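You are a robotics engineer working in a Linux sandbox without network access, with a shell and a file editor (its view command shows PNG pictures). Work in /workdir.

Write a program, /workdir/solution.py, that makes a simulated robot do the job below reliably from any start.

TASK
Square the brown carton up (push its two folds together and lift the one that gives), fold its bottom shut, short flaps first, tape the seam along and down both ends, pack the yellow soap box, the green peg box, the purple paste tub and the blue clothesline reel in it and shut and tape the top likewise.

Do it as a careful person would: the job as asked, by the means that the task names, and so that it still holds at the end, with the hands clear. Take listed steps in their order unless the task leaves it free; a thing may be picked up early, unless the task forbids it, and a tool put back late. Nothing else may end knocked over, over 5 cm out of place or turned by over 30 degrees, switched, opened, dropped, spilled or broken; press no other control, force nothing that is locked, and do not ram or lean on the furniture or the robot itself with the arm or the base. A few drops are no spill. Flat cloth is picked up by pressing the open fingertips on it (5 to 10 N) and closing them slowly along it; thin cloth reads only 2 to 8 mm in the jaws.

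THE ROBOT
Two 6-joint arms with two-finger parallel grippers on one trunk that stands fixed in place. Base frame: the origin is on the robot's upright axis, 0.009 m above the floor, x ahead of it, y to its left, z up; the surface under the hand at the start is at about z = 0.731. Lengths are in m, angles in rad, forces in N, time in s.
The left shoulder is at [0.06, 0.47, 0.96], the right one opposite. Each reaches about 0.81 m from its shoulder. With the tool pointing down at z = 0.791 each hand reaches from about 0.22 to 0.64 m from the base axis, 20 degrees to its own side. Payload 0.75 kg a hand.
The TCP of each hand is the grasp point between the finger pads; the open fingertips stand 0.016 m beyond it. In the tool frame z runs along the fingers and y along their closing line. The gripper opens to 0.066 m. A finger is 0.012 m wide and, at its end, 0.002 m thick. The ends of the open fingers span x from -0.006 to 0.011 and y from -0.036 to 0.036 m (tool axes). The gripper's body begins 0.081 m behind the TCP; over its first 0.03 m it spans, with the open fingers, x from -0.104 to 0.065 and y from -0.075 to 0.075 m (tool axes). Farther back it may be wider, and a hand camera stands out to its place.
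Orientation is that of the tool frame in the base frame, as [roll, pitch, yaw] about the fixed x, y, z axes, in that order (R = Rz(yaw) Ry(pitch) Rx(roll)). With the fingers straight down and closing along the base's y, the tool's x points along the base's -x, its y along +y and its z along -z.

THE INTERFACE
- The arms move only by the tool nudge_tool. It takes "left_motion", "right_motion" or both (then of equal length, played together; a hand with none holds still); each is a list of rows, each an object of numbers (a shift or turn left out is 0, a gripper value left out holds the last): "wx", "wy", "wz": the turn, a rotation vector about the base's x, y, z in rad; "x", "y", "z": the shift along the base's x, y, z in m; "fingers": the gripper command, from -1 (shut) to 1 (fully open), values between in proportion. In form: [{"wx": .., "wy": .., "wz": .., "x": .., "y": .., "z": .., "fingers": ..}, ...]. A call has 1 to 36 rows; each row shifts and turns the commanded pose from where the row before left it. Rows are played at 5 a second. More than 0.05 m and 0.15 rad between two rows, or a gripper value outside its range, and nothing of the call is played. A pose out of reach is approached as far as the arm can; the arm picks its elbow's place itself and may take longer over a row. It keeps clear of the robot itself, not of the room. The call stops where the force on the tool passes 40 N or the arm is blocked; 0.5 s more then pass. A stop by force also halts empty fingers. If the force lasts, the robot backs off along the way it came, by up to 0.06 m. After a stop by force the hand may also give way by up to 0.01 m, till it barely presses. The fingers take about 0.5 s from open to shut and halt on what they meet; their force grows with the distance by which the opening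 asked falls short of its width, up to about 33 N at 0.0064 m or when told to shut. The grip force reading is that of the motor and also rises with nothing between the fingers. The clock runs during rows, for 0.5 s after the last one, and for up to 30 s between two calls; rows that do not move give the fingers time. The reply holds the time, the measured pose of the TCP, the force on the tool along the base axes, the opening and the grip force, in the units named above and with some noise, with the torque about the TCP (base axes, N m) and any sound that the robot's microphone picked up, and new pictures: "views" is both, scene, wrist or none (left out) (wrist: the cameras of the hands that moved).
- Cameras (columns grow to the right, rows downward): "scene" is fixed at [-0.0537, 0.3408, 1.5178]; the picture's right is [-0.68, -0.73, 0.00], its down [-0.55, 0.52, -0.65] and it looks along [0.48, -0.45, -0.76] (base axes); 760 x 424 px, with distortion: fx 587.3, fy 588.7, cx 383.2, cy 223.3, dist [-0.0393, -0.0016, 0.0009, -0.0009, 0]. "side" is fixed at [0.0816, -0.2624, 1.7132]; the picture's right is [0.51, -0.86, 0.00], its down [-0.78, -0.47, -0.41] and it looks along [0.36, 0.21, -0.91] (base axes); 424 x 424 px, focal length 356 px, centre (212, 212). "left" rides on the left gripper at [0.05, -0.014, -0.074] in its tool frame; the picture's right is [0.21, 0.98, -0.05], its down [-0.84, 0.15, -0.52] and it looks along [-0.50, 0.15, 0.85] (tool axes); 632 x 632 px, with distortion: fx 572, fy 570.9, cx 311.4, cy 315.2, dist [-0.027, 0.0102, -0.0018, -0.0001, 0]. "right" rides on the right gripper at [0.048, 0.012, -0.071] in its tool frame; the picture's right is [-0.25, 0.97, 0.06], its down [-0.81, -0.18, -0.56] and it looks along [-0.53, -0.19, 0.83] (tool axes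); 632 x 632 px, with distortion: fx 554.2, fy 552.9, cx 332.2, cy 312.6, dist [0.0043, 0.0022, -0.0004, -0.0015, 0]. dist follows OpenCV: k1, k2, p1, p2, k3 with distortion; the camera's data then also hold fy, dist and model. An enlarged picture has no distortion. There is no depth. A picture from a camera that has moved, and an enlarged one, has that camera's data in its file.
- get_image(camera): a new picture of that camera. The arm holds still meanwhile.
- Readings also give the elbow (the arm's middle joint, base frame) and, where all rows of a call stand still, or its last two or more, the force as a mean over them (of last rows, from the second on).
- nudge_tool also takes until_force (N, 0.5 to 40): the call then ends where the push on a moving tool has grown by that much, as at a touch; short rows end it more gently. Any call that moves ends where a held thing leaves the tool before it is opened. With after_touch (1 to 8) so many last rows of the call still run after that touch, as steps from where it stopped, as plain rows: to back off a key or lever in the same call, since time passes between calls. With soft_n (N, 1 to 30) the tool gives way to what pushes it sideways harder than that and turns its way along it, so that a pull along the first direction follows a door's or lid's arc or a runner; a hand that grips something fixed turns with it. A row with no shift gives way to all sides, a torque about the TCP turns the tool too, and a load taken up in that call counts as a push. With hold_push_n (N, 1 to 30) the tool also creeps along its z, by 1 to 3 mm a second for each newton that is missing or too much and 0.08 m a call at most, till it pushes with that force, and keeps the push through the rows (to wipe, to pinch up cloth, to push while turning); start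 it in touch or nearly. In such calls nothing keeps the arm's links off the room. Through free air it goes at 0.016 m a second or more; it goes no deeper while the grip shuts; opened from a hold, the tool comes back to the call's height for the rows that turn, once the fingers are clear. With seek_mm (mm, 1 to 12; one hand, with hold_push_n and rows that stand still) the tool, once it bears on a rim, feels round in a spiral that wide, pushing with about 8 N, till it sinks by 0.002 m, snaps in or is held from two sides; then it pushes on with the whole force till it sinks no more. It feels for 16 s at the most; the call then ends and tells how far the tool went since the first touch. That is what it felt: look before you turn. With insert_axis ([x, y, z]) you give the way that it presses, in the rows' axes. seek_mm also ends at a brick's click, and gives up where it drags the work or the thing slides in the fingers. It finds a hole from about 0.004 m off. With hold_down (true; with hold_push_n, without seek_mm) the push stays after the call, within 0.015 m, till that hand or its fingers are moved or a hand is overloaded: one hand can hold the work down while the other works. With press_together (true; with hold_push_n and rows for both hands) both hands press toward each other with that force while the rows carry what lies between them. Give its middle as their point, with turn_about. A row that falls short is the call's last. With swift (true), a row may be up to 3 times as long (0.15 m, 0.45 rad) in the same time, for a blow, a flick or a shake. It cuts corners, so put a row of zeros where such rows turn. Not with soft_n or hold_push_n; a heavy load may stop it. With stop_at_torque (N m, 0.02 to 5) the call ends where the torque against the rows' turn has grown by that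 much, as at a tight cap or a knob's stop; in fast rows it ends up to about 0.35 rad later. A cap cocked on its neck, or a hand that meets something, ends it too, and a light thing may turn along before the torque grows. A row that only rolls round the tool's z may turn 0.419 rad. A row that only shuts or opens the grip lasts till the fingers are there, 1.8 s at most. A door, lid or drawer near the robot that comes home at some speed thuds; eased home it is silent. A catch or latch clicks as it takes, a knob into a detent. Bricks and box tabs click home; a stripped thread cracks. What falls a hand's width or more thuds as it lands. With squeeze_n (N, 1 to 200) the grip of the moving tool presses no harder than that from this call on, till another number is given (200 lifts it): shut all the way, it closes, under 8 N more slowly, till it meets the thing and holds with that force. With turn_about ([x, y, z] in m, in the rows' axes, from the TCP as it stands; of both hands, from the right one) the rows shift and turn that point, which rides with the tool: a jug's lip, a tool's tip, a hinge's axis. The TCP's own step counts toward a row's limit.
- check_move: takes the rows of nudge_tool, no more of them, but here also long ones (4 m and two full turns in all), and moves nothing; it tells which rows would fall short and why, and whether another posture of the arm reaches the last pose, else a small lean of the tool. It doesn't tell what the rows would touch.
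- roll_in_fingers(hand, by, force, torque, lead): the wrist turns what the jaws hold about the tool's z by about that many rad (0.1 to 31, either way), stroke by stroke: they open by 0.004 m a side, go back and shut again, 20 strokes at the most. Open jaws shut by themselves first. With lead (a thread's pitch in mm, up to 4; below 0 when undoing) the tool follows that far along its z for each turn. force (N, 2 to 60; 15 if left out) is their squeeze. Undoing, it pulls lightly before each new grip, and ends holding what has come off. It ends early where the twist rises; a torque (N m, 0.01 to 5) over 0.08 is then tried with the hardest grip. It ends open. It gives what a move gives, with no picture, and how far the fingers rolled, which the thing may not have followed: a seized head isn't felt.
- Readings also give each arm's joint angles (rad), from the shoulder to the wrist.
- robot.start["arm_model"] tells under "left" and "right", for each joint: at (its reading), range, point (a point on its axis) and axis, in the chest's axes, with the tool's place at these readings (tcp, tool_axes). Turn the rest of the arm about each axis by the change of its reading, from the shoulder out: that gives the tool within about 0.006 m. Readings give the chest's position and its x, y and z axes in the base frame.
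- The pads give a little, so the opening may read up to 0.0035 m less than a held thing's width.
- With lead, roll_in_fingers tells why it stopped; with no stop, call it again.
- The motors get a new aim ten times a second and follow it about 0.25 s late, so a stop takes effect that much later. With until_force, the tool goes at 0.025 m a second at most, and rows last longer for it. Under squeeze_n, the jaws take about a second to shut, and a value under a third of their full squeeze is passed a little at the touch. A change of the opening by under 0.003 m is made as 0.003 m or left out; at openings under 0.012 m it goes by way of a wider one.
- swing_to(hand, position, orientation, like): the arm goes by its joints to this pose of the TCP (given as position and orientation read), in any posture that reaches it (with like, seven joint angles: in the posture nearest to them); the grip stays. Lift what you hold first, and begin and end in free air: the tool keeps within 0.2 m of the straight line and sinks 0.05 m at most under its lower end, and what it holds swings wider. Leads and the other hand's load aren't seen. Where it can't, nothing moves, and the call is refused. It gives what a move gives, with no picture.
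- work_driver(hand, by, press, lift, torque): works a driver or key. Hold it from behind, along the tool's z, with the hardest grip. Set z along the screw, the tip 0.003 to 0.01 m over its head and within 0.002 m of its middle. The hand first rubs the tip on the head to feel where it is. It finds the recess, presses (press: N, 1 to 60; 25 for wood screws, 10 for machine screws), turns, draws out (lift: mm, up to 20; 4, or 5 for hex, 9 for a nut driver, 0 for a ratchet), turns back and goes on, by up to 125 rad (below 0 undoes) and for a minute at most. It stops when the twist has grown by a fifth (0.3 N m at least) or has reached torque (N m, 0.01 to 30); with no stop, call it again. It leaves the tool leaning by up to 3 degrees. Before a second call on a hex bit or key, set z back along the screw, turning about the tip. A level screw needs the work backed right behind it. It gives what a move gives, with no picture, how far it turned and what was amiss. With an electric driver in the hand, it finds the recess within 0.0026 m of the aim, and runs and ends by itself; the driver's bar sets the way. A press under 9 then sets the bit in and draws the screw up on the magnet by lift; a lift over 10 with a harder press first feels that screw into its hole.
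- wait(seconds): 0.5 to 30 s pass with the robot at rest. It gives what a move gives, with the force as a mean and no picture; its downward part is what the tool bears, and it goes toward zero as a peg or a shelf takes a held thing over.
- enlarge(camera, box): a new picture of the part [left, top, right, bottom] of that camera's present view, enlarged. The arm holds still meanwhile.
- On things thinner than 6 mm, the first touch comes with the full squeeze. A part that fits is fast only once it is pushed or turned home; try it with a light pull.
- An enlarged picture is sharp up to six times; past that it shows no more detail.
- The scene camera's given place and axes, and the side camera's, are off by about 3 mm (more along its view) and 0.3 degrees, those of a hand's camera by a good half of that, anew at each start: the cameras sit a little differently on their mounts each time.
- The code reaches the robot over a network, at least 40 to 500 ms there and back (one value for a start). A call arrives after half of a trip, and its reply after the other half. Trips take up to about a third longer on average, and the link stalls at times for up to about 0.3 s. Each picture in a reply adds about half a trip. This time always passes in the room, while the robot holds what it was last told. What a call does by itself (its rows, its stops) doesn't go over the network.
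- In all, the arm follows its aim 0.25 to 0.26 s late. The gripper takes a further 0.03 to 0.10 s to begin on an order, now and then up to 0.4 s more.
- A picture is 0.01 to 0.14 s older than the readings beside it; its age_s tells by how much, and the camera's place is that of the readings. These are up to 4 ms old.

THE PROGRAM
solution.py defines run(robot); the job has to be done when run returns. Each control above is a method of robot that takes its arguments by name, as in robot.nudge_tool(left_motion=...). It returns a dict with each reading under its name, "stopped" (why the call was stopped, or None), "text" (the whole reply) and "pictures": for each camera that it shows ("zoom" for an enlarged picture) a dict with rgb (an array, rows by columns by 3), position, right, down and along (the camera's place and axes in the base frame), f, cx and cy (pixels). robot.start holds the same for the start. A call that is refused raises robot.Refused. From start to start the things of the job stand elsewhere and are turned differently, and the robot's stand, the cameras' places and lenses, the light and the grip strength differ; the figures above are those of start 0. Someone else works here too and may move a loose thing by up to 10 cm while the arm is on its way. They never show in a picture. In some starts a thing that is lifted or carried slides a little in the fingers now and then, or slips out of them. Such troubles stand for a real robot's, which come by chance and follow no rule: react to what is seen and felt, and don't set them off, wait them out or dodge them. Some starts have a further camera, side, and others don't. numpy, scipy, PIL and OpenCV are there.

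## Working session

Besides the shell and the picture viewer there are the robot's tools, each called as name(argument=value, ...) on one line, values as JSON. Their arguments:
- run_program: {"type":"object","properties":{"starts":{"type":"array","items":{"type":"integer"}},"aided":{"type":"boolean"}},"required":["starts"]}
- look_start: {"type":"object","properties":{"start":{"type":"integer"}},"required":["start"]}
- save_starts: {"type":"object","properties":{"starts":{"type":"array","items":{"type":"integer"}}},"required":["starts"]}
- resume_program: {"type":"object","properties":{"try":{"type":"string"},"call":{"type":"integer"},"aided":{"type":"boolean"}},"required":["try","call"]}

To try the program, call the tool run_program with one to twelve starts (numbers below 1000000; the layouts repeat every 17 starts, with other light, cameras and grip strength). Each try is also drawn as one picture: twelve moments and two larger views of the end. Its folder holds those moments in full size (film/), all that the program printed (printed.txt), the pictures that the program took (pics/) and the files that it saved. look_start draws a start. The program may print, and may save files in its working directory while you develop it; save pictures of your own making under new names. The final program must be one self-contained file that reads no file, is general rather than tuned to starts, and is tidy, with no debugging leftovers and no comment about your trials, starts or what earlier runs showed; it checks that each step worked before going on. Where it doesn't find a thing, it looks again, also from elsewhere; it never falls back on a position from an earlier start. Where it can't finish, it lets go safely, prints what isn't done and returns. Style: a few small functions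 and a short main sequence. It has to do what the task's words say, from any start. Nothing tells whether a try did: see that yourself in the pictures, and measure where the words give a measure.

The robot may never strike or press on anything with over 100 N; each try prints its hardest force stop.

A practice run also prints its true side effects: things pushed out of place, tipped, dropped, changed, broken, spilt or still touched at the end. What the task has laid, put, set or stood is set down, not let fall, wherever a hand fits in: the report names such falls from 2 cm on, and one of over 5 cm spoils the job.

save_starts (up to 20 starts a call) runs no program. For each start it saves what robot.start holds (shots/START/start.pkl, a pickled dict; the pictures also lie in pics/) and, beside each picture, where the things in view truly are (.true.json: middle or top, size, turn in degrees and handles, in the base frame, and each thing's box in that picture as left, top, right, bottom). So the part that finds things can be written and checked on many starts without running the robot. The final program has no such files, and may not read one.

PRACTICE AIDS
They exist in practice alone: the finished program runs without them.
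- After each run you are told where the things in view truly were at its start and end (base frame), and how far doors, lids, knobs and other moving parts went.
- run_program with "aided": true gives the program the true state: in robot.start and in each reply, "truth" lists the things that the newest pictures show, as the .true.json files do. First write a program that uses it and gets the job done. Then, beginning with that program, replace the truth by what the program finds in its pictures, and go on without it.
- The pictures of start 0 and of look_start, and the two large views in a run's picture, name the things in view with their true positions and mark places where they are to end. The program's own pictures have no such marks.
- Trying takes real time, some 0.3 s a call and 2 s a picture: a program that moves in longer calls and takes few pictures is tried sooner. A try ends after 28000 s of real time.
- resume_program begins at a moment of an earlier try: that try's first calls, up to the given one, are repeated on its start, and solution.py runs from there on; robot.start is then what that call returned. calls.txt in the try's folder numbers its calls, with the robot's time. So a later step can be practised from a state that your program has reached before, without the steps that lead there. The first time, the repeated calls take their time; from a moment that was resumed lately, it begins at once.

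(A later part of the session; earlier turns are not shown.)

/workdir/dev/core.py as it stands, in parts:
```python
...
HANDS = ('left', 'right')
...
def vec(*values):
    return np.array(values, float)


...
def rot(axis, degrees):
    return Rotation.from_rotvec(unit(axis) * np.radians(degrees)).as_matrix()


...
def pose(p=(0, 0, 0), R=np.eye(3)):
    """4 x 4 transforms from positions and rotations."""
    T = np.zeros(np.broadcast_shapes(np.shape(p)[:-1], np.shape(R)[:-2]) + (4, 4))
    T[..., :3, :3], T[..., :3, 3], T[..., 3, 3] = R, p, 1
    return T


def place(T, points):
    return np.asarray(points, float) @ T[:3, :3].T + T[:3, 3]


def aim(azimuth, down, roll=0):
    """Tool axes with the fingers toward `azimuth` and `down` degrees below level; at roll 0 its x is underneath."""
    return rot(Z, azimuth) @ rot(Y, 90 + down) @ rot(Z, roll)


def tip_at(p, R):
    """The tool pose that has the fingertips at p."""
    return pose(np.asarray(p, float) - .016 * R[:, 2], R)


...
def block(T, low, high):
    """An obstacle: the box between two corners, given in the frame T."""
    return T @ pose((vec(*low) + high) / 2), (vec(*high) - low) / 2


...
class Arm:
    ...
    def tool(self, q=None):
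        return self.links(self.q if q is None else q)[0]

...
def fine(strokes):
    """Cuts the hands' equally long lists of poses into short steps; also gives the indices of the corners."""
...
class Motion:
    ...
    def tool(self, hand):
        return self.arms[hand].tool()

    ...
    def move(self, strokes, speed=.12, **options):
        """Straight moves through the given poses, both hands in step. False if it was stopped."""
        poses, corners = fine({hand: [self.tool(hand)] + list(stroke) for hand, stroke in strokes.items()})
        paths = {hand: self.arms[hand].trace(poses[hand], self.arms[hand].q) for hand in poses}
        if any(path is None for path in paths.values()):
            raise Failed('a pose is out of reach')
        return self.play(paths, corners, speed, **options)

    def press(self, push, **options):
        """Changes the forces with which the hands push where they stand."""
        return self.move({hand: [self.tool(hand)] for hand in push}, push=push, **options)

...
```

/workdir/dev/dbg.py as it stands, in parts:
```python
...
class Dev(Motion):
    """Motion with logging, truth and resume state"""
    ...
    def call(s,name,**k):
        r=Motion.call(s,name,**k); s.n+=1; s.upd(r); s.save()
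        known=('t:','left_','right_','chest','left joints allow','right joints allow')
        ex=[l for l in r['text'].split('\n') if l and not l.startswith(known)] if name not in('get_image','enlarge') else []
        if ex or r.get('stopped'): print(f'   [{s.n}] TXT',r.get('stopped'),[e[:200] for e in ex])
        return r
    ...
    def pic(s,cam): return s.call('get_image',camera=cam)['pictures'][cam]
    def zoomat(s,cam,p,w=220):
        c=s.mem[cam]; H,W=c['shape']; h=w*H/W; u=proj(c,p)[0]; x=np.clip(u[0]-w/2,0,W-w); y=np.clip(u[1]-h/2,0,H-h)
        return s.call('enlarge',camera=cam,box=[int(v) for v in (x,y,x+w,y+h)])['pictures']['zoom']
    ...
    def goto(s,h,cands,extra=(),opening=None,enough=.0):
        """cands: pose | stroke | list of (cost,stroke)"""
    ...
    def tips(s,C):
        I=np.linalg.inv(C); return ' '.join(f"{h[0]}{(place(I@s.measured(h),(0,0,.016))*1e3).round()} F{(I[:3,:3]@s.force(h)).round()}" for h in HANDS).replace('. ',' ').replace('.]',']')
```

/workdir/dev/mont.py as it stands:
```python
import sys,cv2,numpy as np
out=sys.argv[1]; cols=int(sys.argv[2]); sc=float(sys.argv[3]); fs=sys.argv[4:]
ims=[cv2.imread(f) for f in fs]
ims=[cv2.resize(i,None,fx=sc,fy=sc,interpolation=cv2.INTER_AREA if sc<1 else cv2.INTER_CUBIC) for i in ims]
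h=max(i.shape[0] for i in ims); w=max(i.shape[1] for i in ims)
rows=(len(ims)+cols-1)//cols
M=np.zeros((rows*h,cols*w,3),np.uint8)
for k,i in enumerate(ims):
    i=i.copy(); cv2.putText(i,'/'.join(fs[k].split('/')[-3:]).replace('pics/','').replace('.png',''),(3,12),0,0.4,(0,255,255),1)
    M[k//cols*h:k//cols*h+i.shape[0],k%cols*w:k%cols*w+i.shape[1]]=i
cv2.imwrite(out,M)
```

```bash
cd /workdir
cat > solution.py <<'EOF'
import sys; sys.path.insert(0,'/workdir/dev')
from dbg import *
def run(robot):
    m=Dev(robot,('023',24)); C=m.mem['C']; R=C[:3,:3]
    P=lambda x,y,z,R: C@tip_at((x,y,z),R)
    def look(tag=''):
        m.pic('side'); t=m.T['brown carton']; a=180-m.T['brown carton back wall']['now']; print('  ',m.n,tag,'a',round(a,1),'tilt',t['tilt'],(place(np.linalg.inv(C),t['centre'])*1e3).round(),m.tips(C)); return a
    RR=lambda l:aim(90,l,90)
    arc=lambda a,r=.17,l=70: P(0,-.24-r*np.cos(np.radians(a)),.008+r*np.sin(np.radians(a)),RR(l))
    m.move(dict(left=[P(0,.04,.06,aim(-90,45,-90)),P(0,.1,.15,aim(-90,45,-90)),P(0,.2,.25,aim(-90,50,-90))],right=[arc(100)]),push=dict(left=0*Z,right=R@vec(0,2,-14))); look('leftgone')
    for top in (125,150,170):
        m.move(dict(right=[arc(a) for a in range(105,top+1,5)]),.06,push=dict(right=R@vec(0,0,-8))); look(top)
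        m.move(dict(right=[arc(a) for a in range(top,94,-5)]),.06,push=dict(right=R@vec(0,0,-5))); look('back')
        m.move(dict(right=[arc(90,.2)]),.02,push=dict(right=0*Z)); a=look('free')
        m.call('wait',seconds=20); a=look('20s')
        if a>85: break
        m.move(dict(right=[arc(a,.2),arc(a,.171)]),.06); m.press(dict(right=R@vec(0,10*np.cos(np.radians(a)),-10*np.sin(np.radians(a)))))
        m.move(dict(right=[arc(x) for x in np.linspace(a,100,6)]),.06,push=dict(right=R@vec(0,2,-14))); look(100)
EOF
python3 dev/dry.py 5 023 24| grep -v '^\[\|c:\|tilt'
```

```text
Traceback (most recent call last):
  File "/workdir/dev/dry.py", line 37, in <module>
    runpy.run_path('/workdir/solution.py')['run'](Fake(int(sys.argv[1]),sys.argv[2:] or None))
    ~~~~~~~~~~~~~~~~~~~~~~~~~~~~~~~~~~~~~~~~~~~~~^^^^^^^^^^^^^^^^^^^^^^^^^^^^^^^^^^^^^^^^^^^^^
  File "/workdir/solution.py", line 10, in run
    m.move(dict(left=[P(0,.04,.06,aim(-90,45,-90)),P(0,.1,.15,aim(-90,45,-90)),P(0,.2,.25,aim(-90,50,-90))],right=[arc(100)]),push=dict(left=0*Z,right=R@vec(0,2,-14))); look('leftgone')
    ~~~~~~^^^^^^^^^^^^^^^^^^^^^^^^^^^^^^^^^^^^^^^^^^^^^^^^^^^^^^^^^^^^^^^^^^^^^^^^^^^^^^^^^^^^^^^^^^^^^^^^^^^^^^^^^^^^^^^^^^^^^^^^^^^^^^^^^^^^^^^^^^^^^^^^^^^^^^^^^^^^^
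  File "/workdir/dev/core.py", line 274, in move
    poses, corners = fine({hand: [self.tool(hand)] + list(stroke) for hand, stroke in strokes.items()})
                     ~~~~^^^^^^^^^^^^^^^^^^^^^^^^^^^^^^^^^^^^^^^^^^^^^^^^^^^^^^^^^^^^^^^^^^^^^^^^^^^^^^
  File "/workdir/dev/core.py", line 178, in fine
    size = max(max(np.linalg.norm(s[i][:3, 3] - s[i - 1][:3, 3]) / .012,
  File "/workdir/dev/core.py", line 178, in <genexpr>
    size = max(max(np.linalg.norm(s[i][:3, 3] - s[i - 1][:3, 3]) / .012,
                                  ~^^^
IndexError: list index out of range
```

resume_program(try="023_start5", call=24, aided=true)

```text
start 5: the program crashed; ended at 63 s after 0 calls; force stops 0; side effects: parcel right is still touched; parcel back is still touched; parcel left is still touched; picture: runs/024_start5/film.png
truly, at the start (base frame, m): brown carton middle [0.429, -0.085, 0.744], turned -92.0 degrees; yellow soap box middle [0.455, 0.213, 0.772], turned 85.0 degrees; brown carton inside top [0.385, -0.084, 0.831], turned -92.0 degrees; green peg box middle [0.558, 0.206, 0.774], turned -37.0 degrees; purple paste tub middle [0.629, 0.265, 0.774], turned 51.0 degrees; blue clothesline reel middle [0.656, 0.163, 0.774], turned 21.0 degrees; goods board middle [0.553, 0.207, 0.749], turned -85.0 degrees; brown carton left bottom flap middle [0.341, -0.047, 0.751], turned to 0.0 degrees (shut 90.0, open 0.0); brown carton front bottom flap middle [0.336, -0.082, 0.744], turned to 0.0 degrees (shut 90.0, open 0.0); brown carton back bottom flap middle [0.329, -0.252, 0.754], turned to 0.0 degrees (shut 90.0, open 0.0); brown carton left wall middle [0.431, -0.05, 0.751], turned to 2.0 degrees (shut 90.0, open 0.0); brown carton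 right bottom flap middle [0.332, -0.287, 0.747], turned to -0.0 degrees (shut 90.0, open 0.0); brown carton back wall middle [0.423, -0.255, 0.754], turned to 178.0 degrees (shut 90.0, open 0.0); brown carton left top flap middle [0.52, -0.054, 0.751], turned to 0.0 degrees (shut 90.0, open 0.0); brown carton front top flap middle [0.523, -0.089, 0.744], turned to 0.0 degrees (shut 90.0, open 0.0); brown carton back top flap middle [0.517, -0.259, 0.754], turned to 0.0 degrees (shut 90.0, open 0.0)
truly, at the end (base frame, m): brown carton middle [0.425, -0.2, 0.752], turned -93.0 degrees; yellow soap box middle [0.455, 0.213, 0.772], turned 85.0 degrees; green peg box middle [0.558, 0.206, 0.774], turned -37.0 degrees; purple paste tub middle [0.629, 0.265, 0.774], turned 51.0 degrees; blue clothesline reel middle [0.656, 0.163, 0.774], turned 21.0 degrees; brown carton left wall middle [0.431, -0.069, 0.846], turned to 100.5 degrees (shut 90.0, open 0.0); brown carton right wall middle [0.42, -0.312, 0.831], turned to 100.5 degrees (shut 90.0, open 0.0); brown carton left bottom flap middle [0.341, -0.064, 0.846], turned to 0.0 degrees (shut 90.0, open 0.0); brown carton left top flap middle [0.521, -0.073, 0.846], turned to 0.0 degrees (shut 90.0, open 0.0); brown carton back wall middle [0.426, -0.18, 0.925], turned to 79.5 degrees (shut 90.0, open 0.0); brown carton right bottom flap middle [0.33, -0.307, 0.83], turned to -0.0 degrees (shut 90.0, open 0.0); brown carton right top flap middle [0.509, -0.316, 0.83], turned to -0.0 degrees (shut 90.0, open 0.0); brown carton back bottom flap middle [0.332, -0.176, 0.925], turned to 0.0 degrees (shut 90.0, open 0.0); brown carton back top flap middle [0.519, -0.185, 0.925], turned to 0.0 degrees (shut 90.0, open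 0.0); brown carton front bottom flap middle [0.331, -0.196, 0.752], turned to -0.0 degrees (shut 90.0, open 0.0); brown carton front top flap middle [0.519, -0.204, 0.752], turned to 0.0 degrees (shut 90.0, open 0.0)
truly, parts that move: brown carton left bottom flap turns from 90 (shut) to 0 (open) degrees: 0 at the start, 0 to 0 on the way, 0 at the end; brown carton front bottom flap turns from 90 (shut) to 0 (open) degrees: 0 at the start, 0 to 0 on the way, -0 at the end; brown carton back bottom flap turns from 90 (shut) to 0 (open) degrees: 0 at the start, 0 to 0 on the way, 0 at the end; brown carton left wall turns from 90 (shut) to 0 (open) degrees: 2 at the start, 2 to 100.5 on the way, 100.5 at the end; brown carton right bottom flap turns from 90 (shut) to 0 (open) degrees: -0 at the start, -0 to -0 on the way, -0 at the end; brown carton back wall turns from 90 (shut) to 0 (open) degrees: 178 at the start, 79.5 to 178 on the way, 79.5 at the end; brown carton left top flap turns from 90 (shut) to 0 (open) degrees: 0 at the start, 0 to 0 on the way, 0 at the end; brown carton front top flap turns from 90 (shut) to 0 (open) degrees: 0 at the start, 0 to 0 on the way, 0 at the end
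Traceback (most recent call last):
  File "solution.py", line 10, in run
    m.move(dict(left=[P(0,.04,.06,aim(-90,45,-90)),P(0,.1,.15,aim(-90,45,-90)),P(0,.2,.25,aim(-90,50,-90))],right=[arc(100)]),push=dict(left=0*Z,right=R@vec(0,2,-14))); look('leftgone')
    ~~~~~~^^^^^^^^^^^^^^^^^^^^^^^^^^^^^^^^^^^^^^^^^^^^^^^^^^^^^^^^^^^^^^^^^^^^^^^^^^^^^^^^^^^^^^^^^^^^^^^^^^^^^^^^^^^^^^^^^^^^^^^^^^^^^^^^^^^^^^^^^^^^^^^^^^^^^^^^^^^^^
  File "/workdir/dev/core.py", line 274, in move
    poses, corners = fine({hand: [self.tool(hand)] + list(stroke) for hand, stroke in strokes.items()})
                     ~~~~^^^^^^^^^^^^^^^^^^^^^^^^^^^^^^^^^^^^^^^^^^^^^^^^^^^^^^^^^^^^^^^^^^^^^^^^^^^^^^
  File "/workdir/dev/core.py", line 178, in fine
    size = max(max(np.linalg.norm(s[i][:3, 3] - s[i - 1][:3, 3]) / .012,
  File "/workdir/dev/core.py", line 178, in <genexpr>
    size = max(max(np.linalg.norm(s[i][:3, 3] - s[i - 1][:3, 3]) / .012,
                                  ~^^^
IndexError: list index out of range
```

```bash
cd /workdir && python3 - <<'EOF'
s=open('dev/core.py').read()
s=s.replace("""        poses, corners = fine({hand: [self.tool(hand)] + list(stroke) for hand, stroke in strokes.items()})
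""","""        count = max(map(len, strokes.values()))
        poses, corners = fine({hand: [self.tool(hand), *s] + [s[-1]] * (count - len(s)) for hand, s in strokes.items()})
""")
open('dev/core.py','w').write(s)
EOF
python3 dev/dry.py 5 023 24 2>&1| grep -v '^\[\|c:\|tilt\|^ *[~^]*$' | cut -c1-200
```

```text
(no output)
```

resume_program(try="023_start5", call=24, aided=true)

```text
start 5: the program ran to its end; ended at 203 s after 38 calls; force stops 0; side effects: none; picture: runs/025_start5/film.png
truly, at the start (base frame, m): brown carton middle [0.429, -0.085, 0.744], turned -92.0 degrees; yellow soap box middle [0.455, 0.213, 0.772], turned 85.0 degrees; brown carton inside top [0.385, -0.084, 0.831], turned -92.0 degrees; green peg box middle [0.558, 0.206, 0.774], turned -37.0 degrees; purple paste tub middle [0.629, 0.265, 0.774], turned 51.0 degrees; blue clothesline reel middle [0.656, 0.163, 0.774], turned 21.0 degrees; goods board middle [0.553, 0.207, 0.749], turned -85.0 degrees; brown carton left bottom flap middle [0.341, -0.047, 0.751], turned to 0.0 degrees (shut 90.0, open 0.0); brown carton front bottom flap middle [0.336, -0.082, 0.744], turned to 0.0 degrees (shut 90.0, open 0.0); brown carton back bottom flap middle [0.329, -0.252, 0.754], turned to 0.0 degrees (shut 90.0, open 0.0); brown carton left wall middle [0.431, -0.05, 0.751], turned to 2.0 degrees (shut 90.0, open 0.0); brown carton right bottom flap middle [0.332, -0.287, 0.747], turned to -0.0 degrees (shut 90.0, open 0.0); brown carton back wall middle [0.423, -0.255, 0.754], turned to 178.0 degrees (shut 90.0, open 0.0); brown carton left top flap middle [0.52, -0.054, 0.751], turned to 0.0 degrees (shut 90.0, open 0.0); brown carton front top flap middle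 [0.523, -0.089, 0.744], turned to 0.0 degrees (shut 90.0, open 0.0); brown carton back top flap middle [0.517, -0.259, 0.754], turned to 0.0 degrees (shut 90.0, open 0.0)
truly, at the end (base frame, m): brown carton middle [0.427, -0.077, 0.744], turned -91.0 degrees; yellow soap box middle [0.455, 0.213, 0.772], turned 85.0 degrees; brown carton inside top [0.383, -0.076, 0.831], turned -91.0 degrees; green peg box middle [0.558, 0.206, 0.774], turned -37.0 degrees; purple paste tub middle [0.629, 0.265, 0.774], turned 51.0 degrees; blue clothesline reel middle [0.656, 0.163, 0.774], turned 21.0 degrees; brown carton back wall middle [0.424, -0.242, 0.788], turned to 166.4 degrees (shut 90.0, open 0.0); brown carton back bottom flap middle [0.33, -0.24, 0.788], turned to 0.1 degrees (shut 90.0, open 0.0); brown carton right bottom flap middle [0.334, -0.278, 0.764], turned to -0.0 degrees (shut 90.0, open 0.0); brown carton back top flap middle [0.518, -0.244, 0.788], turned to 0.1 degrees (shut 90.0, open 0.0); brown carton right top flap middle [0.513, -0.282, 0.764], turned to -0.0 degrees (shut 90.0, open 0.0); red tape gun middle [0.462, -0.473, 0.771], turned -18.0 degrees; brown carton left wall middle [0.428, -0.039, 0.768], turned to 13.6 degrees (shut 90.0, open 0.0); goods board middle [0.553, 0.207, 0.749], turned -85.0 degrees; brown carton front bottom flap middle [0.334, -0.075, 0.744], turned to 0.0 degrees (shut 90.0, open 0.0); brown carton left top flap middle [0.518, -0.041, 0.768], turned to -0.0 degrees (shut 90.0, open 0.0)
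truly, parts that move: brown carton left bottom flap turns from 90 (shut) to 0 (open) degrees: 0 at the start, 0 to 0 on the way, -0 at the end; brown carton front bottom flap turns from 90 (shut) to 0 (open) degrees: 0 at the start, 0 to 0 on the way, 0 at the end; brown carton back bottom flap turns from 90 (shut) to 0 (open) degrees: 0 at the start, 0 to 0.1 on the way, 0.1 at the end; brown carton left wall turns from 90 (shut) to 0 (open) degrees: 2 at the start, 2 to 128.6 on the way, 13.6 at the end; brown carton right bottom flap turns from 90 (shut) to 0 (open) degrees: -0 at the start, -0 to -0 on the way, -0 at the end; brown carton back wall turns from 90 (shut) to 0 (open) degrees: 178 at the start, 51.4 to 178 on the way, 166.4 at the end; brown carton left top flap turns from 90 (shut) to 0 (open) degrees: 0 at the start, 0 to 0 on the way, -0 at the end; brown carton front top flap turns from 90 (shut) to 0 (open) degrees: 0 at the start, 0 to 0.1 on the way, 0.1 at the end
   26 leftgone a 102.3 tilt 0 [  -4. -114.    2.] l[ -0 202 248] F[ 2 -1 -2] r[  -5 -197  172] F[-0  3 14]
   28 125 a 128.6 tilt 0 [  -3. -129.    2.] l[ -1 202 247] F[ 2 -1 -2] r[  -4 -141  141] F[-3 -1  5]
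   30 back a 99.5 tilt 0 [  -3. -133.    2.] l[ -1 202 247] F[ 3  0 -2] r[  -4 -223  174] F[3 3 4]
   32 free a 65.2 tilt 0 [  -3. -133.    2.] l[ -1 202 247] F[ 2 -1 -2] r[   0 -240  207] F[-0  0 -4]
   34 20s a 65.1 tilt 0 [  -3. -133.    2.] l[ -1 202 247] F[ 1 -1 -2] r[   0 -240  208] F[ 0  1 -4]
   38 100 a 57.2 tilt 0 [  -4. -107.    2.] l[ -1 202 247] F[ 2 -1 -2] r[ -11 -212  156] F[-5 -3 -1]
   40 150 a 24.7 tilt 0 [-3. -9.  2.] l[ -1 202 247] F[ 2 -2 -2] r[ -4 -99  82] F[-4 -3  2]
   42 back a 28.7 tilt 0 [-3. -9.  2.] l[ -1 202 247] F[ 2 -2 -3] r[  -3 -226  170] F[ 5  2 -2]
   44 free a 28.7 tilt 0 [-3. -9.  2.] l[ -1 202 247] F[ 3 -1 -1] r[   1 -240  208] F[-0  1 -3]
   46 20s a 28.7 tilt 0 [-3. -9.  2.] l[ -1 202 247] F[ 3 -1 -3] r[   1 -240  209] F[-0  0 -4]
   50 100 a 28.7 tilt 0 [-3. -9.  2.] l[ -1 202 247] F[ 1 -2 -1] r[ -10 -212  156] F[-5 -2 -1]
   52 170 a 5.6 tilt 0 [-1.  8.  2.] l[ -1 202 247] F[ 1 -1 -2] r[ -4 -78  28] F[-2 -4  2]
   54 back a 13.6 tilt 0 [-2.  8.  2.] l[ -1 202 247] F[ 1 -0 -2] r[  -3 -226  170] F[ 5  2 -2]
   56 free a 13.6 tilt 0 [-2.  8.  2.] l[ -1 202 247] F[ 2 -2 -2] r[   1 -239  208] F[ 0  1 -4]
   58 20s a 13.6 tilt 0 [-2.  8.  2.] l[ -1 202 247] F[ 2 -2 -2] r[   0 -239  208] F[-0  0 -3]
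   62 100 a 13.6 tilt 0 [-2.  8.  2.] l[ -1 202 247] F[ 2 -1 -2] r[  -9 -212  156] F[-4 -2 -2]
```

```bash
cd /workdir && cat >> dev/dbg.py <<'EOF'
    def box(s,cam='side',tag='',quiet=False):
        """true box frame (x to top flaps, y to left wall, z to back wall; origin centre), wall angle"""
        if cam: s.pic(cam)
        nm=max(t['n'] for k,t in s.T.items() if k.startswith('brown'))
        T={k[13:]:t for k,t in s.T.items() if k.startswith('brown') and t['n']==nm}
        a=next((180-T[k]['now'] if k[0]=='b' else T[k]['now'] for k in('back wall','left wall','right wall') if k in T),s.mem.get('a',90))
        d=.17*vec(0,-np.cos(np.radians(a)),np.sin(np.radians(a))); mid=dict(front=-d/2,back=d/2,left=.12*Y,right=-.12*Y); A=[];B=[]
        for w,c in mid.items():
            for e,sg in(('top',1),('bottom',-1)):
                k=f'{w} {e} flap'
                if k in T: A.append(c+X*sg*(.0505 if w in('front','back') else .0465)); B.append(T[k]['pivot'])
        if '' in T: A.append(-d/2-.002*Z); B.append(T['']['centre'])
        A=np.array(A);B=np.array(B); R=Rotation.align_vectors(B-B.mean(0),A-A.mean(0))[0].as_matrix(); M=pose(B.mean(0)-R@A.mean(0),R)
        s.mem['a']=a; fl=lambda e:' '.join(f"{w[0]}{T[f'{w} {e} flap']['now']:.0f}" for w in mid if f'{w} {e} flap' in T)
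        if not quiet: print('  ',s.n,tag,'a',round(a,1),M[:3,3].round(3),'x',R[:,0].round(2),'y',R[:,1].round(2),'B:',fl('bottom'),'T:',fl('top'),'res',round(np.abs(place(M,A)-B).max()*1e3),s.tips(pose(M[:3,3],rot(Z,np.degrees(np.arctan2(-R[0,1],R[1,1]))))))
        return M,a
EOF
cat > solution.py <<'EOF'
import sys; sys.path.insert(0,'/workdir/dev')
from dbg import *
def run(robot):
    m=Dev(robot,('025',26)); C=m.mem['C']; R=C[:3,:3]
    P=lambda x,y,z,R: C@tip_at((x,y,z),R)
    RR=lambda l:aim(90,l,90)
    arc=lambda a,r=.17,l=70: P(0,-.235-r*np.cos(np.radians(a)),.008+r*np.sin(np.radians(a)),RR(l))
    m.move(dict(right=[arc(a) for a in range(105,171,5)]),.06,push=dict(right=R@vec(0,0,-8))); m.box(tag=170)
    m.move(dict(right=[arc(a) for a in range(170,124,-5)]),.06,push=dict(right=R@vec(0,0,-2))); m.box(tag='back')
    m.move(dict(right=[arc(110,.18),arc(100,.2)]),.03,push=dict(right=0*Z)); m.box(tag='free')
    m.call('wait',seconds=20); B,a=m.box(tag='20s')
    # drag the top back to square by friction
    y=place(np.linalg.inv(C),B[:3,3])[1]+.085*np.cos(np.radians(a))
    arc=lambda a,r=.17,l=70: P(0,y-.1-r*np.cos(np.radians(a)),.009+r*np.sin(np.radians(a)),RR(l))
    if a>93:
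        m.move(dict(right=[arc(a,.2),arc(a)]),.05); m.press(dict(right=-8*Z)); m.box(tag='on')
        m.move(dict(right=[arc(x) for x in np.linspace(a,88,4)]),.05); m.box(tag='88')
        m.move(dict(right=[arc(88,.21)]),.03,push=dict(right=0*Z)); m.box(tag='free')
EOF
python3 dev/dry.py 5 025 26 2>&1| grep -v '^\[\|c:\|tilt\|^ *[~^]*$' | cut -c1-200 | tail -3
```

```text
   37 on a 102.3 [ 0.422 -0.183  0.831] x [ 1.   -0.04  0.02] y [0.04 1.   0.02] B: f0 b0 l-0 r-0 T: f0 b0 l0 r-0 res 11 l[  1 300 146] F[ 2 -1 -2] r[ -3 -88  68] F[-0  3 14]
   39 88 a 102.3 [ 0.422 -0.183  0.831] x [ 1.   -0.04  0.02] y [0.04 1.   0.02] B: f0 b0 l-0 r-0 T: f0 b0 l0 r-0 res 11 l[  1 300 146] F[ 2 -1 -2] r[  -3 -129   79] F[-0  3 14]
   41 free a 102.3 [ 0.422 -0.183  0.831] x [ 1.   -0.04  0.02] y [0.04 1.   0.02] B: f0 b0 l-0 r-0 T: f0 b0 l0 r-0 res 11 l[  1 300 146] F[ 2 -1 -2] r[   7 -127  136] F[-0  3 14]
```

resume_program(try="025_start5", call=26, aided=true)

```text
start 5: the program ran to its end; ended at 111 s after 15 calls; force stops 2, the hardest at 43 N; side effects: parcel right is still touched; parcel back is still touched; picture: runs/026_start5/film.png
truly, at the start (base frame, m): brown carton middle [0.429, -0.085, 0.744], turned -92.0 degrees; yellow soap box middle [0.455, 0.213, 0.772], turned 85.0 degrees; brown carton inside top [0.385, -0.084, 0.831], turned -92.0 degrees; green peg box middle [0.558, 0.206, 0.774], turned -37.0 degrees; purple paste tub middle [0.629, 0.265, 0.774], turned 51.0 degrees; blue clothesline reel middle [0.656, 0.163, 0.774], turned 21.0 degrees; goods board middle [0.553, 0.207, 0.749], turned -85.0 degrees; brown carton left bottom flap middle [0.341, -0.047, 0.751], turned to 0.0 degrees (shut 90.0, open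 0.0); brown carton front bottom flap middle [0.336, -0.082, 0.744], turned to 0.0 degrees (shut 90.0, open 0.0); brown carton back bottom flap middle [0.329, -0.252, 0.754], turned to 0.0 degrees (shut 90.0, open 0.0); brown carton left wall middle [0.431, -0.05, 0.751], turned to 2.0 degrees (shut 90.0, open 0.0); brown carton right bottom flap middle [0.332, -0.287, 0.747], turned to -0.0 degrees (shut 90.0, open 0.0); brown carton back wall middle [0.423, -0.255, 0.754], turned to 178.0 degrees (shut 90.0, open 0.0); brown carton left top flap middle [0.52, -0.054, 0.751], turned to 0.0 degrees (shut 90.0, open 0.0); brown carton front top flap middle [0.523, -0.089, 0.744], turned to 0.0 degrees (shut 90.0, open 0.0); brown carton back top flap middle [0.517, -0.259, 0.754], turned to 0.0 degrees (shut 90.0, open 0.0)
truly, at the end (base frame, m): brown carton middle [0.402, -0.265, 0.778], turned -93.0 degrees; yellow soap box middle [0.455, 0.213, 0.772], turned 85.0 degrees; green peg box middle [0.558, 0.206, 0.774], turned -37.0 degrees; purple paste tub middle [0.629, 0.265, 0.774], turned 51.0 degrees; blue clothesline reel middle [0.656, 0.163, 0.774], turned 21.0 degrees; brown carton right wall middle [0.407, -0.37, 0.884], turned to 90.3 degrees (shut 90.0, open 0.0); brown carton back wall middle [0.425, -0.235, 0.947], turned to 89.7 degrees (shut 90.0, open 0.0); brown carton right bottom flap middle [0.318, -0.362, 0.895], turned to 0.0 degrees (shut 90.0, open 0.0); brown carton right top flap middle [0.495, -0.376, 0.873], turned to 0.6 degrees (shut 90.0, open 0.0); brown carton back bottom flap middle [0.332, -0.227, 0.959], turned to 0.1 degrees (shut 90.0, open 0.0); brown carton back top flap middle [0.518, -0.243, 0.936], turned to 0.1 degrees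 (shut 90.0, open 0.0); brown carton front top flap middle [0.495, -0.272, 0.768], turned to 2.3 degrees (shut 90.0, open 0.0); brown carton front bottom flap middle [0.309, -0.257, 0.789], turned to 0.4 degrees (shut 90.0, open 0.0); red tape gun middle [0.462, -0.487, 0.771], turned -10.0 degrees; brown carton left wall middle [0.421, -0.13, 0.841], turned to 90.3 degrees (shut 90.0, open 0.0); brown carton left top flap middle [0.51, -0.138, 0.83], turned to 0.6 degrees (shut 90.0, open 0.0)
truly, parts that move: brown carton left bottom flap turns from 90 (shut) to 0 (open) degrees: 0 at the start, 0 to 0 on the way, -0 at the end; brown carton front bottom flap turns from 90 (shut) to 0 (open) degrees: 0 at the start, 0 to 0.4 on the way, 0.4 at the end; brown carton back bottom flap turns from 90 (shut) to 0 (open) degrees: 0 at the start, 0 to 0.1 on the way, 0.1 at the end; brown carton left wall turns from 90 (shut) to 0 (open) degrees: 2 at the start, 2 to 135 on the way, 90.3 at the end; brown carton right bottom flap turns from 90 (shut) to 0 (open) degrees: -0 at the start, -0 to -0 on the way, 0 at the end; brown carton back wall turns from 90 (shut) to 0 (open) degrees: 178 at the start, 45 to 178 on the way, 89.7 at the end; brown carton left top flap turns from 90 (shut) to 0 (open) degrees: 0 at the start, 0 to 0.6 on the way, 0.6 at the end; brown carton front top flap turns from 90 (shut) to 0 (open) degrees: 0 at the start, 0 to 3.4 on the way, 2.3 at the end
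   [27] TXT stopped in row 21 (right hand): the force on the tool passed its limit at 40 N (the readings are from after the stop); the commanded pose is now the measured one ['stops so far: 1, the hardest at 40 N', 'stopped in row 21 (right hand): the force on the tool passed its limit at 40 N (the readings are from after the stop); the commanded pose is now the measured one']
   28 170 a 135.0 [ 0.441 -0.123  0.806] x [ 1.   -0.07 -0.  ] y [0.07 1.   0.  ] B: f0 b0 r-0 T: f0 b0 l-0 r-0 res 2 l[-22 239 183] F[ 0 -0  0] r[  5 -57  63] F[-0  0  1]
   [29] TXT stopped in row 7 (right hand): the force on the tool passed its limit at 43 N (the readings are from after the stop); the commanded pose is now the measured one ['stops so far: 2, the hardest at 43 N', 'stopped in row 7 (right hand): the force on the tool passed its limit at 43 N (the readings are from after the stop); the commanded pose is now the measured one']
   30 back a 135.0 [ 0.454 -0.106  0.806] x [ 1.   -0.09 -0.  ] y [0.09 1.   0.  ] B: f0 b0 r-0 T: f0 b0 l-0 r-0 res 2 l[-39 220 184] F[-0 -0 -1] r[  5 -57  64] F[0 1 2]
   [31] TXT None ['stops so far: 2, the hardest at 43 N']
   32 free a 108.6 [ 0.413 -0.214  0.855] x [ 0.99 -0.08 -0.12] y [ 0.06  0.98 -0.21] B: f0 b0 l-0 r-0 T: f2 b0 l-0 r-0 res 2 l[  3 332 135] F[ 0 -0  0] r[ 14 -71  99] F[ 1  1 -2]
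   [33] TXT None ['stops so far: 2, the hardest at 43 N']
   34 20s a 108.4 [ 0.414 -0.214  0.856] x [ 0.99 -0.09 -0.12] y [ 0.07  0.98 -0.2 ] B: f0 b0 l-0 r0 T: f2 b0 l-0 r-0 res 2 l[ -1 331 134] F[-0  1  0] r[ 15 -72 100] F[ 1  0 -2]
   [35] TXT None ['stops so far: 2, the hardest at 43 N']
   [36] TXT None ['stops so far: 2, the hardest at 43 N']
   37 on a 120.1 [ 0.413 -0.217  0.835] x [ 0.99 -0.07 -0.13] y [ 0.07  1.   -0.04] B: f0 b0 l-0 r0 T: b0 l0 r-0 res 2 l[  0 335 155] F[ 1 -1  1] r[ 15 -71  78] F[0 2 2]
   [38] TXT None ['stops so far: 2, the hardest at 43 N']
   39 88 a 113.9 [ 0.407 -0.265  0.84 ] x [ 0.99 -0.06 -0.14] y [ 0.05  1.   -0.04] B: f0 b0 l-0 r0 T: b0 l1 r0 res 2 l[  8 383 150] F[0 0 0] r[ 16 -79  83] F[5 3 0]
   [40] TXT None ['stops so far: 2, the hardest at 43 N']
   41 free a 90.3 [ 0.414 -0.25   0.863] x [ 0.99 -0.08 -0.12] y [ 0.06  0.98 -0.17] B: f0 b0 r0 T: f2 b0 l1 r1 res 2 l[  1 368 127] F[ 0 -0 -0] r[ 15 -99 107] F[-0  0 -4]
```

```bash
cd /workdir
cat > solution.py <<'EOF'
import sys; sys.path.insert(0,'/workdir/dev')
from dbg import *
def run(robot):
    m=Dev(robot,('025',26)); C=m.mem['C']; R=C[:3,:3]
    P=lambda x,y,z,R: C@tip_at((x,y,z),R)
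    RR=lambda l:aim(90,l,90)
    arc=lambda a,r=.17,l=70: P(0,-.24-r*np.cos(np.radians(a)),.008+r*np.sin(np.radians(a)),RR(l))
    m.move(dict(right=[arc(a) for a in np.linspace(105,129,6)]),.06,push=dict(right=R@vec(0,0,-8))); m.box(tag='over')
    m.call('wait',seconds=30); m.call('wait',seconds=30); m.box(tag='over')
    m.move(dict(right=[arc(a) for a in range(125,94,-5)]),.06,push=dict(right=R@vec(0,0,-5)))
    m.move(dict(right=[arc(90,.2)]),.02,push=dict(right=0*Z)); B,a=m.box(tag='free')
    bx=[block(B,(-.137,-.16,-.09),(.137,.16,.09))]
    zc=.02; yc=-zc/np.tan(np.radians(a))
    def G(h,out,tilt): s=m.arms[h].side; return tip_at((0,yc+s*(.124+out),zc),aim(-90*s,tilt,0))
    B1=pose(B[:3,3]+.1*Z,B[:3,:3]); roll=[B1@pose(R=rot(Y,r)) for r in (0,30,60,90)]; tl=(28,14,0,-14)
    B2=roll[-1].copy(); B2[2,3]=C[2,3]+.137
    for h in HANDS: m.goto(h,[pose(.08*Z)@B@G(h,.03,28),B@G(h,.03,28),B@G(h,0,28)]+[T@G(h,0,t) for T,t in zip(roll,tl)]+[B2@G(h,0,tl[-1])],bx,.045)
    m.move({h:[B@G(h,.03,28)] for h in HANDS}); m.move({h:[B@G(h,.002,28)] for h in HANDS},.05); m.box(tag='at')
    m.press({h:-m.arms[h].side*7*B[:3,1] for h in HANDS}); m.box(tag='squeezed')
    m.move({h:[B1@G(h,.002,28)] for h in HANDS}); m.box(tag='lifted')
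    m.move({h:[T@G(h,.002,t) for T,t in zip(roll,tl)] for h in HANDS},.08); m.box(tag='rolled')
    m.move({h:[B2@G(h,.002,tl[-1])] for h in HANDS},.04); m.box(tag='down')
    m.press({h:0*Z for h in HANDS}); m.move({h:[B2@G(h,.03,tl[-1])] for h in HANDS},.05,views='scene'); m.box(tag='free')
EOF
python3 dev/dry.py 5 025 26 2>&1| grep -v '^\[\|c:\| res \|^ *[~^]*$' | cut -c1-200 | tail
```

```text
   goto left cand [0] cost 0.1 [-0.69  0.59  1.46 -1.29  0.8   1.77] [-0.74  0.86  1.56 -2.37  0.98  1.11]
   goto right cand [0] cost 0.12 [-0.16  0.27  2.08  1.16  1.33 -2.34] [-0.13  0.67  2.18  1.73  1.55 -1.29]
```

resume_program(try="025_start5", call=26, aided=true)

```text
start 5: the program ran to its end; ended at 168 s after 26 calls; force stops 0; side effects: parcel left is still touched; picture: runs/027_start5/film.png
truly, at the start (base frame, m): brown carton middle [0.429, -0.085, 0.744], turned -92.0 degrees; yellow soap box middle [0.455, 0.213, 0.772], turned 85.0 degrees; brown carton inside top [0.385, -0.084, 0.831], turned -92.0 degrees; green peg box middle [0.558, 0.206, 0.774], turned -37.0 degrees; purple paste tub middle [0.629, 0.265, 0.774], turned 51.0 degrees; blue clothesline reel middle [0.656, 0.163, 0.774], turned 21.0 degrees; goods board middle [0.553, 0.207, 0.749], turned -85.0 degrees; brown carton left bottom flap middle [0.341, -0.047, 0.751], turned to 0.0 degrees (shut 90.0, open 0.0); brown carton front bottom flap middle [0.336, -0.082, 0.744], turned to 0.0 degrees (shut 90.0, open 0.0); brown carton back bottom flap middle [0.329, -0.252, 0.754], turned to 0.0 degrees (shut 90.0, open 0.0); brown carton left wall middle [0.431, -0.05, 0.751], turned to 2.0 degrees (shut 90.0, open 0.0); brown carton right bottom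 flap middle [0.332, -0.287, 0.747], turned to -0.0 degrees (shut 90.0, open 0.0); brown carton back wall middle [0.423, -0.255, 0.754], turned to 178.0 degrees (shut 90.0, open 0.0); brown carton left top flap middle [0.52, -0.054, 0.751], turned to 0.0 degrees (shut 90.0, open 0.0); brown carton front top flap middle [0.523, -0.089, 0.744], turned to 0.0 degrees (shut 90.0, open 0.0); brown carton back top flap middle [0.517, -0.259, 0.754], turned to 0.0 degrees (shut 90.0, open 0.0)
truly, at the end (base frame, m): brown carton middle [0.413, -0.079, 0.744], turned -88.0 degrees; yellow soap box middle [0.455, 0.213, 0.772], turned 85.0 degrees; brown carton inside top [0.368, -0.081, 0.831], turned -88.0 degrees; green peg box middle [0.558, 0.206, 0.774], turned -37.0 degrees; purple paste tub middle [0.629, 0.265, 0.774], turned 51.0 degrees; blue clothesline reel middle [0.656, 0.163, 0.774], turned 21.0 degrees; brown carton left wall middle [0.41, -0.019, 0.806], turned to 43.7 degrees (shut 90.0, open 0.0); brown carton left top flap middle [0.5, -0.015, 0.806], turned to -0.0 degrees (shut 90.0, open 0.0); brown carton left bottom flap middle [0.32, -0.023, 0.806], turned to -0.0 degrees (shut 90.0, open 0.0); brown carton right wall middle [0.42, -0.262, 0.803], turned to 43.7 degrees (shut 90.0, open 0.0); brown carton front top flap middle [0.506, -0.075, 0.744], turned to 0.1 degrees (shut 90.0, open 0.0); red tape gun middle [0.462, -0.486, 0.771], turned -10.0 degrees; brown carton back wall middle [0.418, -0.202, 0.865], turned to 136.3 degrees (shut 90.0, open 0.0); brown carton back top flap middle [0.511, -0.198, 0.865], turned to 0.3 degrees (shut 90.0, open 0.0); brown carton right top flap middle [0.51, -0.258, 0.803], turned to -0.0 degrees (shut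 90.0, open 0.0); brown carton right bottom flap middle [0.33, -0.265, 0.803], turned to -0.0 degrees (shut 90.0, open 0.0)
truly, parts that move: brown carton left bottom flap turns from 90 (shut) to 0 (open) degrees: 0 at the start, 0 to 0 on the way, -0 at the end; brown carton front bottom flap turns from 90 (shut) to 0 (open) degrees: 0 at the start, 0 to 0.3 on the way, 0.3 at the end; brown carton back bottom flap turns from 90 (shut) to 0 (open) degrees: 0 at the start, 0 to 0.2 on the way, 0.2 at the end; brown carton left wall turns from 90 (shut) to 0 (open) degrees: 2 at the start, 2 to 134 on the way, 43.7 at the end; brown carton right bottom flap turns from 90 (shut) to 0 (open) degrees: -0 at the start, -0 to -0 on the way, -0 at the end; brown carton back wall turns from 90 (shut) to 0 (open) degrees: 178 at the start, 46 to 178 on the way, 136.3 at the end; brown carton left top flap turns from 90 (shut) to 0 (open) degrees: 0 at the start, 0 to 0 on the way, -0 at the end; brown carton front top flap turns from 90 (shut) to 0 (open) degrees: 0 at the start, 0 to 0.1 on the way, 0.1 at the end
   28 over a 133.6 [ 0.424 -0.159  0.808] x [ 1.   -0.03  0.  ] y [ 0.03  1.   -0.  ] B: f0 b0 l-0 r-0 T: f0 b0 r-0 res 2 l[  2 276 182] F[ 2 -2 -2] r[ -2 -60  65] F[-4 -3  2]
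   31 over a 134.0 [ 0.424 -0.159  0.807] x [ 1.   -0.03  0.  ] y [0.03 1.   0.  ] B: f0 b0 l-0 r0 T: f0 b0 r0 res 2 l[  2 277 182] F[ 2 -0 -2] r[ -2 -59  65] F[-2 -2  3]
   34 free a 91.7 [ 0.422 -0.216  0.831] x [ 1.   -0.03  0.  ] y [0.03 1.   0.  ] B: f0 b0 l-0 r0 T: f0 b0 r0 res 2 l[  3 333 158] F[ 2 -1 -2] r[   3 -108  117] F[-1  1 -4]
   goto left cand [0] cost 0.1 [-0.74  0.67  1.33 -1.3   0.77  1.7 ] [-0.8   0.93  1.42 -2.42  0.92  1.08]
   goto right cand [0] cost 0.12 [-0.25  0.27  2.03  1.07  1.4  -2.31] [-0.24  0.65  2.15  1.61  1.56 -1.24]
   41 at a 89.9 [ 0.422 -0.218  0.831] x [ 1.   -0.03  0.  ] y [ 0.03  1.   -0.  ] B: f0 b0 l-0 r0 T: b0 l-0 r0 res 2 l[  0 126  29] F[-5  5  2] r[  -1 -123   17] F[ 4 -2 -3]
   43 squeezed a 78.0 [ 0.422 -0.216  0.833] x [ 1.   -0.04  0.  ] y [ 0.04  1.   -0.02] B: f0 b0 l-0 r0 T: b0 l-0 r0 res 2 l[ -3 121  28] F[-3 10  3] r[  -1 -125   14] F[ 3 -7 -2]
   45 lifted a 74.3 [ 0.424 -0.189  0.828] x [ 1.   -0.03  0.  ] y [0.03 1.   0.  ] B: f0 b0 l-0 r-0 T: b0 l-0 r-0 res 2 l[-19  85 128] F[ 1 -0 -2] r[  -7 -141  123] F[-0 -1 -2]
   47 rolled a 71.8 [ 0.419 -0.189  0.827] x [ 1.   -0.03 -0.  ] y [0.03 1.   0.  ] B: b0 l-0 r-0 T: f0 b0 l-0 r-0 res 2 l[  9  87 116] F[ 5 -2 -1] r[  20 -145  108] F[ 4 -3 -1]
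   49 down a 39.0 [ 0.415 -0.15   0.8  ] x [ 1.    0.04 -0.  ] y [-0.04  1.    0.  ] B: b0 l-0 r-0 T: f0 b0 l-0 r-0 res 2 l[13 42 94] F[-3  3  3] r[  12 -185   81] F[-2 -1  3]
   52 free a 43.7 [ 0.415 -0.14   0.804] x [1.   0.04 0.  ] y [-0.04  1.    0.01] B: l-0 r-0 T: f0 b0 l-0 r-0 res 2 l[35 77 76] F[ 4 -5 -5] r[  13 -230   74] F[-3  2  3]
```

```bash
cd /workdir
cat > solution.py <<'EOF'
import sys; sys.path.insert(0,'/workdir/dev')
from dbg import *
def run(robot):
    m=Dev(robot,('027',41)); C=m.mem['C']; B,a=m.box()
    m.pic('left'); m.pic('right'); m.zoomat('scene',B[:3,3],400)
    def G(h,out,tilt,z): s=m.arms[h].side; return tip_at((0,s*(.124+out),z),aim(-90*s,tilt,0))
    zc=dict(left=.005,right=.02)
    m.move({h:[B@G(h,.02,28,zc[h])] for h in HANDS},.05); m.box(tag='out')
    m.move({h:[B@G(h,.002,28,zc[h])] for h in HANDS},.03); m.box(tag='at')
    m.press({h:-m.arms[h].side*10*B[:3,1] for h in HANDS}); m.box(tag='squeezed')
    for dz in (.01,.02,.04,.07):
        m.move({h:[B@G(h,.002,28,zc[h]+dz)] for h in HANDS},.04); m.box(tag=dz)
EOF
python3 dev/dry.py 5 027 41 2>&1| grep -v '^\[\|c:\| res \|^ *[~^]*$' | cut -c1-200 | tail
```

```text
(no output)
```

resume_program(try="027_start5", call=41, aided=true)

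```text
start 5: the program ran to its end; ended at 167 s after 18 calls; force stops 0; side effects: parcel back is still touched; parcel left is still touched; picture: runs/028_start5/film.png
truly, at the start (base frame, m): brown carton middle [0.429, -0.085, 0.744], turned -92.0 degrees; yellow soap box middle [0.455, 0.213, 0.772], turned 85.0 degrees; brown carton inside top [0.385, -0.084, 0.831], turned -92.0 degrees; green peg box middle [0.558, 0.206, 0.774], turned -37.0 degrees; purple paste tub middle [0.629, 0.265, 0.774], turned 51.0 degrees; blue clothesline reel middle [0.656, 0.163, 0.774], turned 21.0 degrees; goods board middle [0.553, 0.207, 0.749], turned -85.0 degrees; brown carton left bottom flap middle [0.341, -0.047, 0.751], turned to 0.0 degrees (shut 90.0, open 0.0); brown carton front bottom flap middle [0.336, -0.082, 0.744], turned to 0.0 degrees (shut 90.0, open 0.0); brown carton back bottom flap middle [0.329, -0.252, 0.754], turned to 0.0 degrees (shut 90.0, open 0.0); brown carton left wall middle [0.431, -0.05, 0.751], turned to 2.0 degrees (shut 90.0, open 0.0); brown carton right bottom flap middle [0.332, -0.287, 0.747], turned to -0.0 degrees (shut 90.0, open 0.0); brown carton back wall middle [0.423, -0.255, 0.754], turned to 178.0 degrees (shut 90.0, open 0.0); brown carton left top flap middle [0.52, -0.054, 0.751], turned to 0.0 degrees (shut 90.0, open 0.0); brown carton front top flap middle [0.523, -0.089, 0.744], turned to 0.0 degrees (shut 90.0, open 0.0); brown carton back top flap middle [0.517, -0.259, 0.754], turned to 0.0 degrees (shut 90.0, open 0.0)
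truly, at the end (base frame, m): brown carton middle [0.418, -0.263, 0.774], turned -89.0 degrees; yellow soap box middle [0.455, 0.213, 0.772], turned 85.0 degrees; green peg box middle [0.558, 0.206, 0.774], turned -37.0 degrees; purple paste tub middle [0.629, 0.265, 0.774], turned 51.0 degrees; blue clothesline reel middle [0.656, 0.163, 0.774], turned 21.0 degrees; brown carton left wall middle [0.415, -0.123, 0.886], turned to 119.9 degrees (shut 90.0, open 0.0); brown carton left bottom flap middle [0.326, -0.124, 0.886], turned to -0.0 degrees (shut 90.0, open 0.0); brown carton right wall middle [0.419, -0.359, 0.829], turned to 119.9 degrees (shut 90.0, open 0.0); brown carton left top flap middle [0.505, -0.121, 0.887], turned to -0.0 degrees (shut 90.0, open 0.0); brown carton back wall middle [0.416, -0.218, 0.941], turned to 60.1 degrees (shut 90.0, open 0.0); brown carton right bottom flap middle [0.329, -0.36, 0.828], turned to 0.0 degrees (shut 90.0, open 0.0); brown carton right top flap middle [0.509, -0.358, 0.829], turned to 0.0 degrees (shut 90.0, open 0.0); brown carton back bottom flap middle [0.323, -0.219, 0.94], turned to 0.1 degrees (shut 90.0, open 0.0); brown carton back top flap middle [0.51, -0.217, 0.942], turned to 0.1 degrees (shut 90.0, open 0.0); brown carton front bottom flap middle [0.324, -0.265, 0.773], turned to 0.0 degrees (shut 90.0, open 0.0); brown carton front top flap middle [0.512, -0.262, 0.775], turned to 0.1 degrees (shut 90.0, open 0.0)
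truly, parts that move: brown carton left bottom flap turns from 90 (shut) to 0 (open) degrees: 0 at the start, 0 to 0 on the way, -0 at the end; brown carton front bottom flap turns from 90 (shut) to 0 (open) degrees: 0 at the start, 0 to 0 on the way, 0 at the end; brown carton back bottom flap turns from 90 (shut) to 0 (open) degrees: 0 at the start, 0 to 0.1 on the way, 0.1 at the end; brown carton left wall turns from 90 (shut) to 0 (open) degrees: 2 at the start, 2 to 134 on the way, 119.9 at the end; brown carton right bottom flap turns from 90 (shut) to 0 (open) degrees: -0 at the start, -0 to -0 on the way, 0 at the end; brown carton back wall turns from 90 (shut) to 0 (open) degrees: 178 at the start, 46 to 178 on the way, 60.1 at the end; brown carton left top flap turns from 90 (shut) to 0 (open) degrees: 0 at the start, 0 to 0 on the way, -0 at the end; brown carton front top flap turns from 90 (shut) to 0 (open) degrees: 0 at the start, 0 to 0.1 on the way, 0.1 at the end
   42  a 89.9 [ 0.422 -0.218  0.831] x [ 1.   -0.03  0.  ] y [ 0.03  1.   -0.  ] B: f0 b0 l-0 r0 T: b0 l-0 r0 res 2 l[  0 126  28] F[-5  6  2] r[  -1 -123   17] F[ 3 -2 -3]
   47 out a 89.7 [ 0.422 -0.219  0.831] x [ 1.   -0.03  0.  ] y [ 0.03  1.   -0.  ] B: f0 b0 l-0 r0 T: b0 l-0 r0 res 2 l[  1 143   9] F[ 1 -2  2] r[  -2 -142   17] F[-3  2 -1]
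   49 at a 88.7 [ 0.422 -0.22   0.831] x [ 1.   -0.03  0.  ] y [ 0.03  1.   -0.  ] B: f0 b0 l-0 r0 T: b0 l-0 r0 res 2 l[  2 126  15] F[-4  5  3] r[  -1 -125   16] F[ 4 -1 -3]
   51 squeezed a 88.0 [ 0.422 -0.221  0.831] x [ 1.   -0.04  0.  ] y [ 0.04  1.   -0.  ] B: f0 b0 l-0 r0 T: b0 l-0 r0 res 2 l[ -1 125  13] F[-4 14  2] r[  -2 -122   16] F[ 3 -9 -4]
   53 0.01 a 111.5 [ 0.422 -0.222  0.849] x [ 1.   -0.04  0.  ] y [0.04 0.99 0.17] B: f0 b0 l-0 r0 T: b0 l-0 r0 res 2 l[ -4 125  -4] F[ 2  6 -5] r[  -3 -120   11] F[ 3 -8 -3]
   55 0.02 a 122.9 [ 0.416 -0.228  0.852] x [1. 0. 0.] y [0.   0.98 0.22] B: f0 b0 l-0 r0 T: f0 b0 l-0 r0 res 2 l[-11 119   9] F[ 2 -1 -5] r[  -6 -102   18] F[ 2 -2 -3]
   57 0.04 a 122.5 [ 0.416 -0.232  0.857] x [1. 0. 0.] y [0.   0.97 0.25] B: f0 b0 l-0 r0 T: f0 b0 l-0 r0 res 2 l[-12 122  25] F[ 2  1 -4] r[ -8 -97  34] F[-1 -2 -3]
   59 0.07 a 119.9 [ 0.417 -0.241  0.857] x [1.   0.01 0.01] y [-0.01  0.97  0.24] B: f0 b0 l-0 r0 T: f0 b0 l-0 r0 res 2 l[-11 131  53] F[ 1  1 -4] r[ -7 -89  63] F[-1 -1 -3]
```

```bash
cd /workdir && ls runs/028_start5/pics/*png | tr '\n' ' '; python3 dev/mont.py pics/a.png 3 .8 $(ls runs/028_start5/pics/*_{left,right,zoom}.png | grep -v /000) runs/028_start5/film/11*.png $(ls runs/028_start5/pics/*_side.png | tail -4 | head -2)
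```

```text
runs/028_start5/pics/056_side.png runs/028_start5/pics/057_side.png runs/028_start5/pics/058_left.png runs/028_start5/pics/059_right.png runs/028_start5/pics/060_zoom.png runs/028_start5/pics/062_side.png runs/028_start5/pics/064_side.png runs/028_start5/pics/067_side.png runs/028_start5/pics/069_side.png runs/028_start5/pics/071_side.png runs/028_start5/pics/073_side.png runs/028_start5/pics/076_side.png 
```

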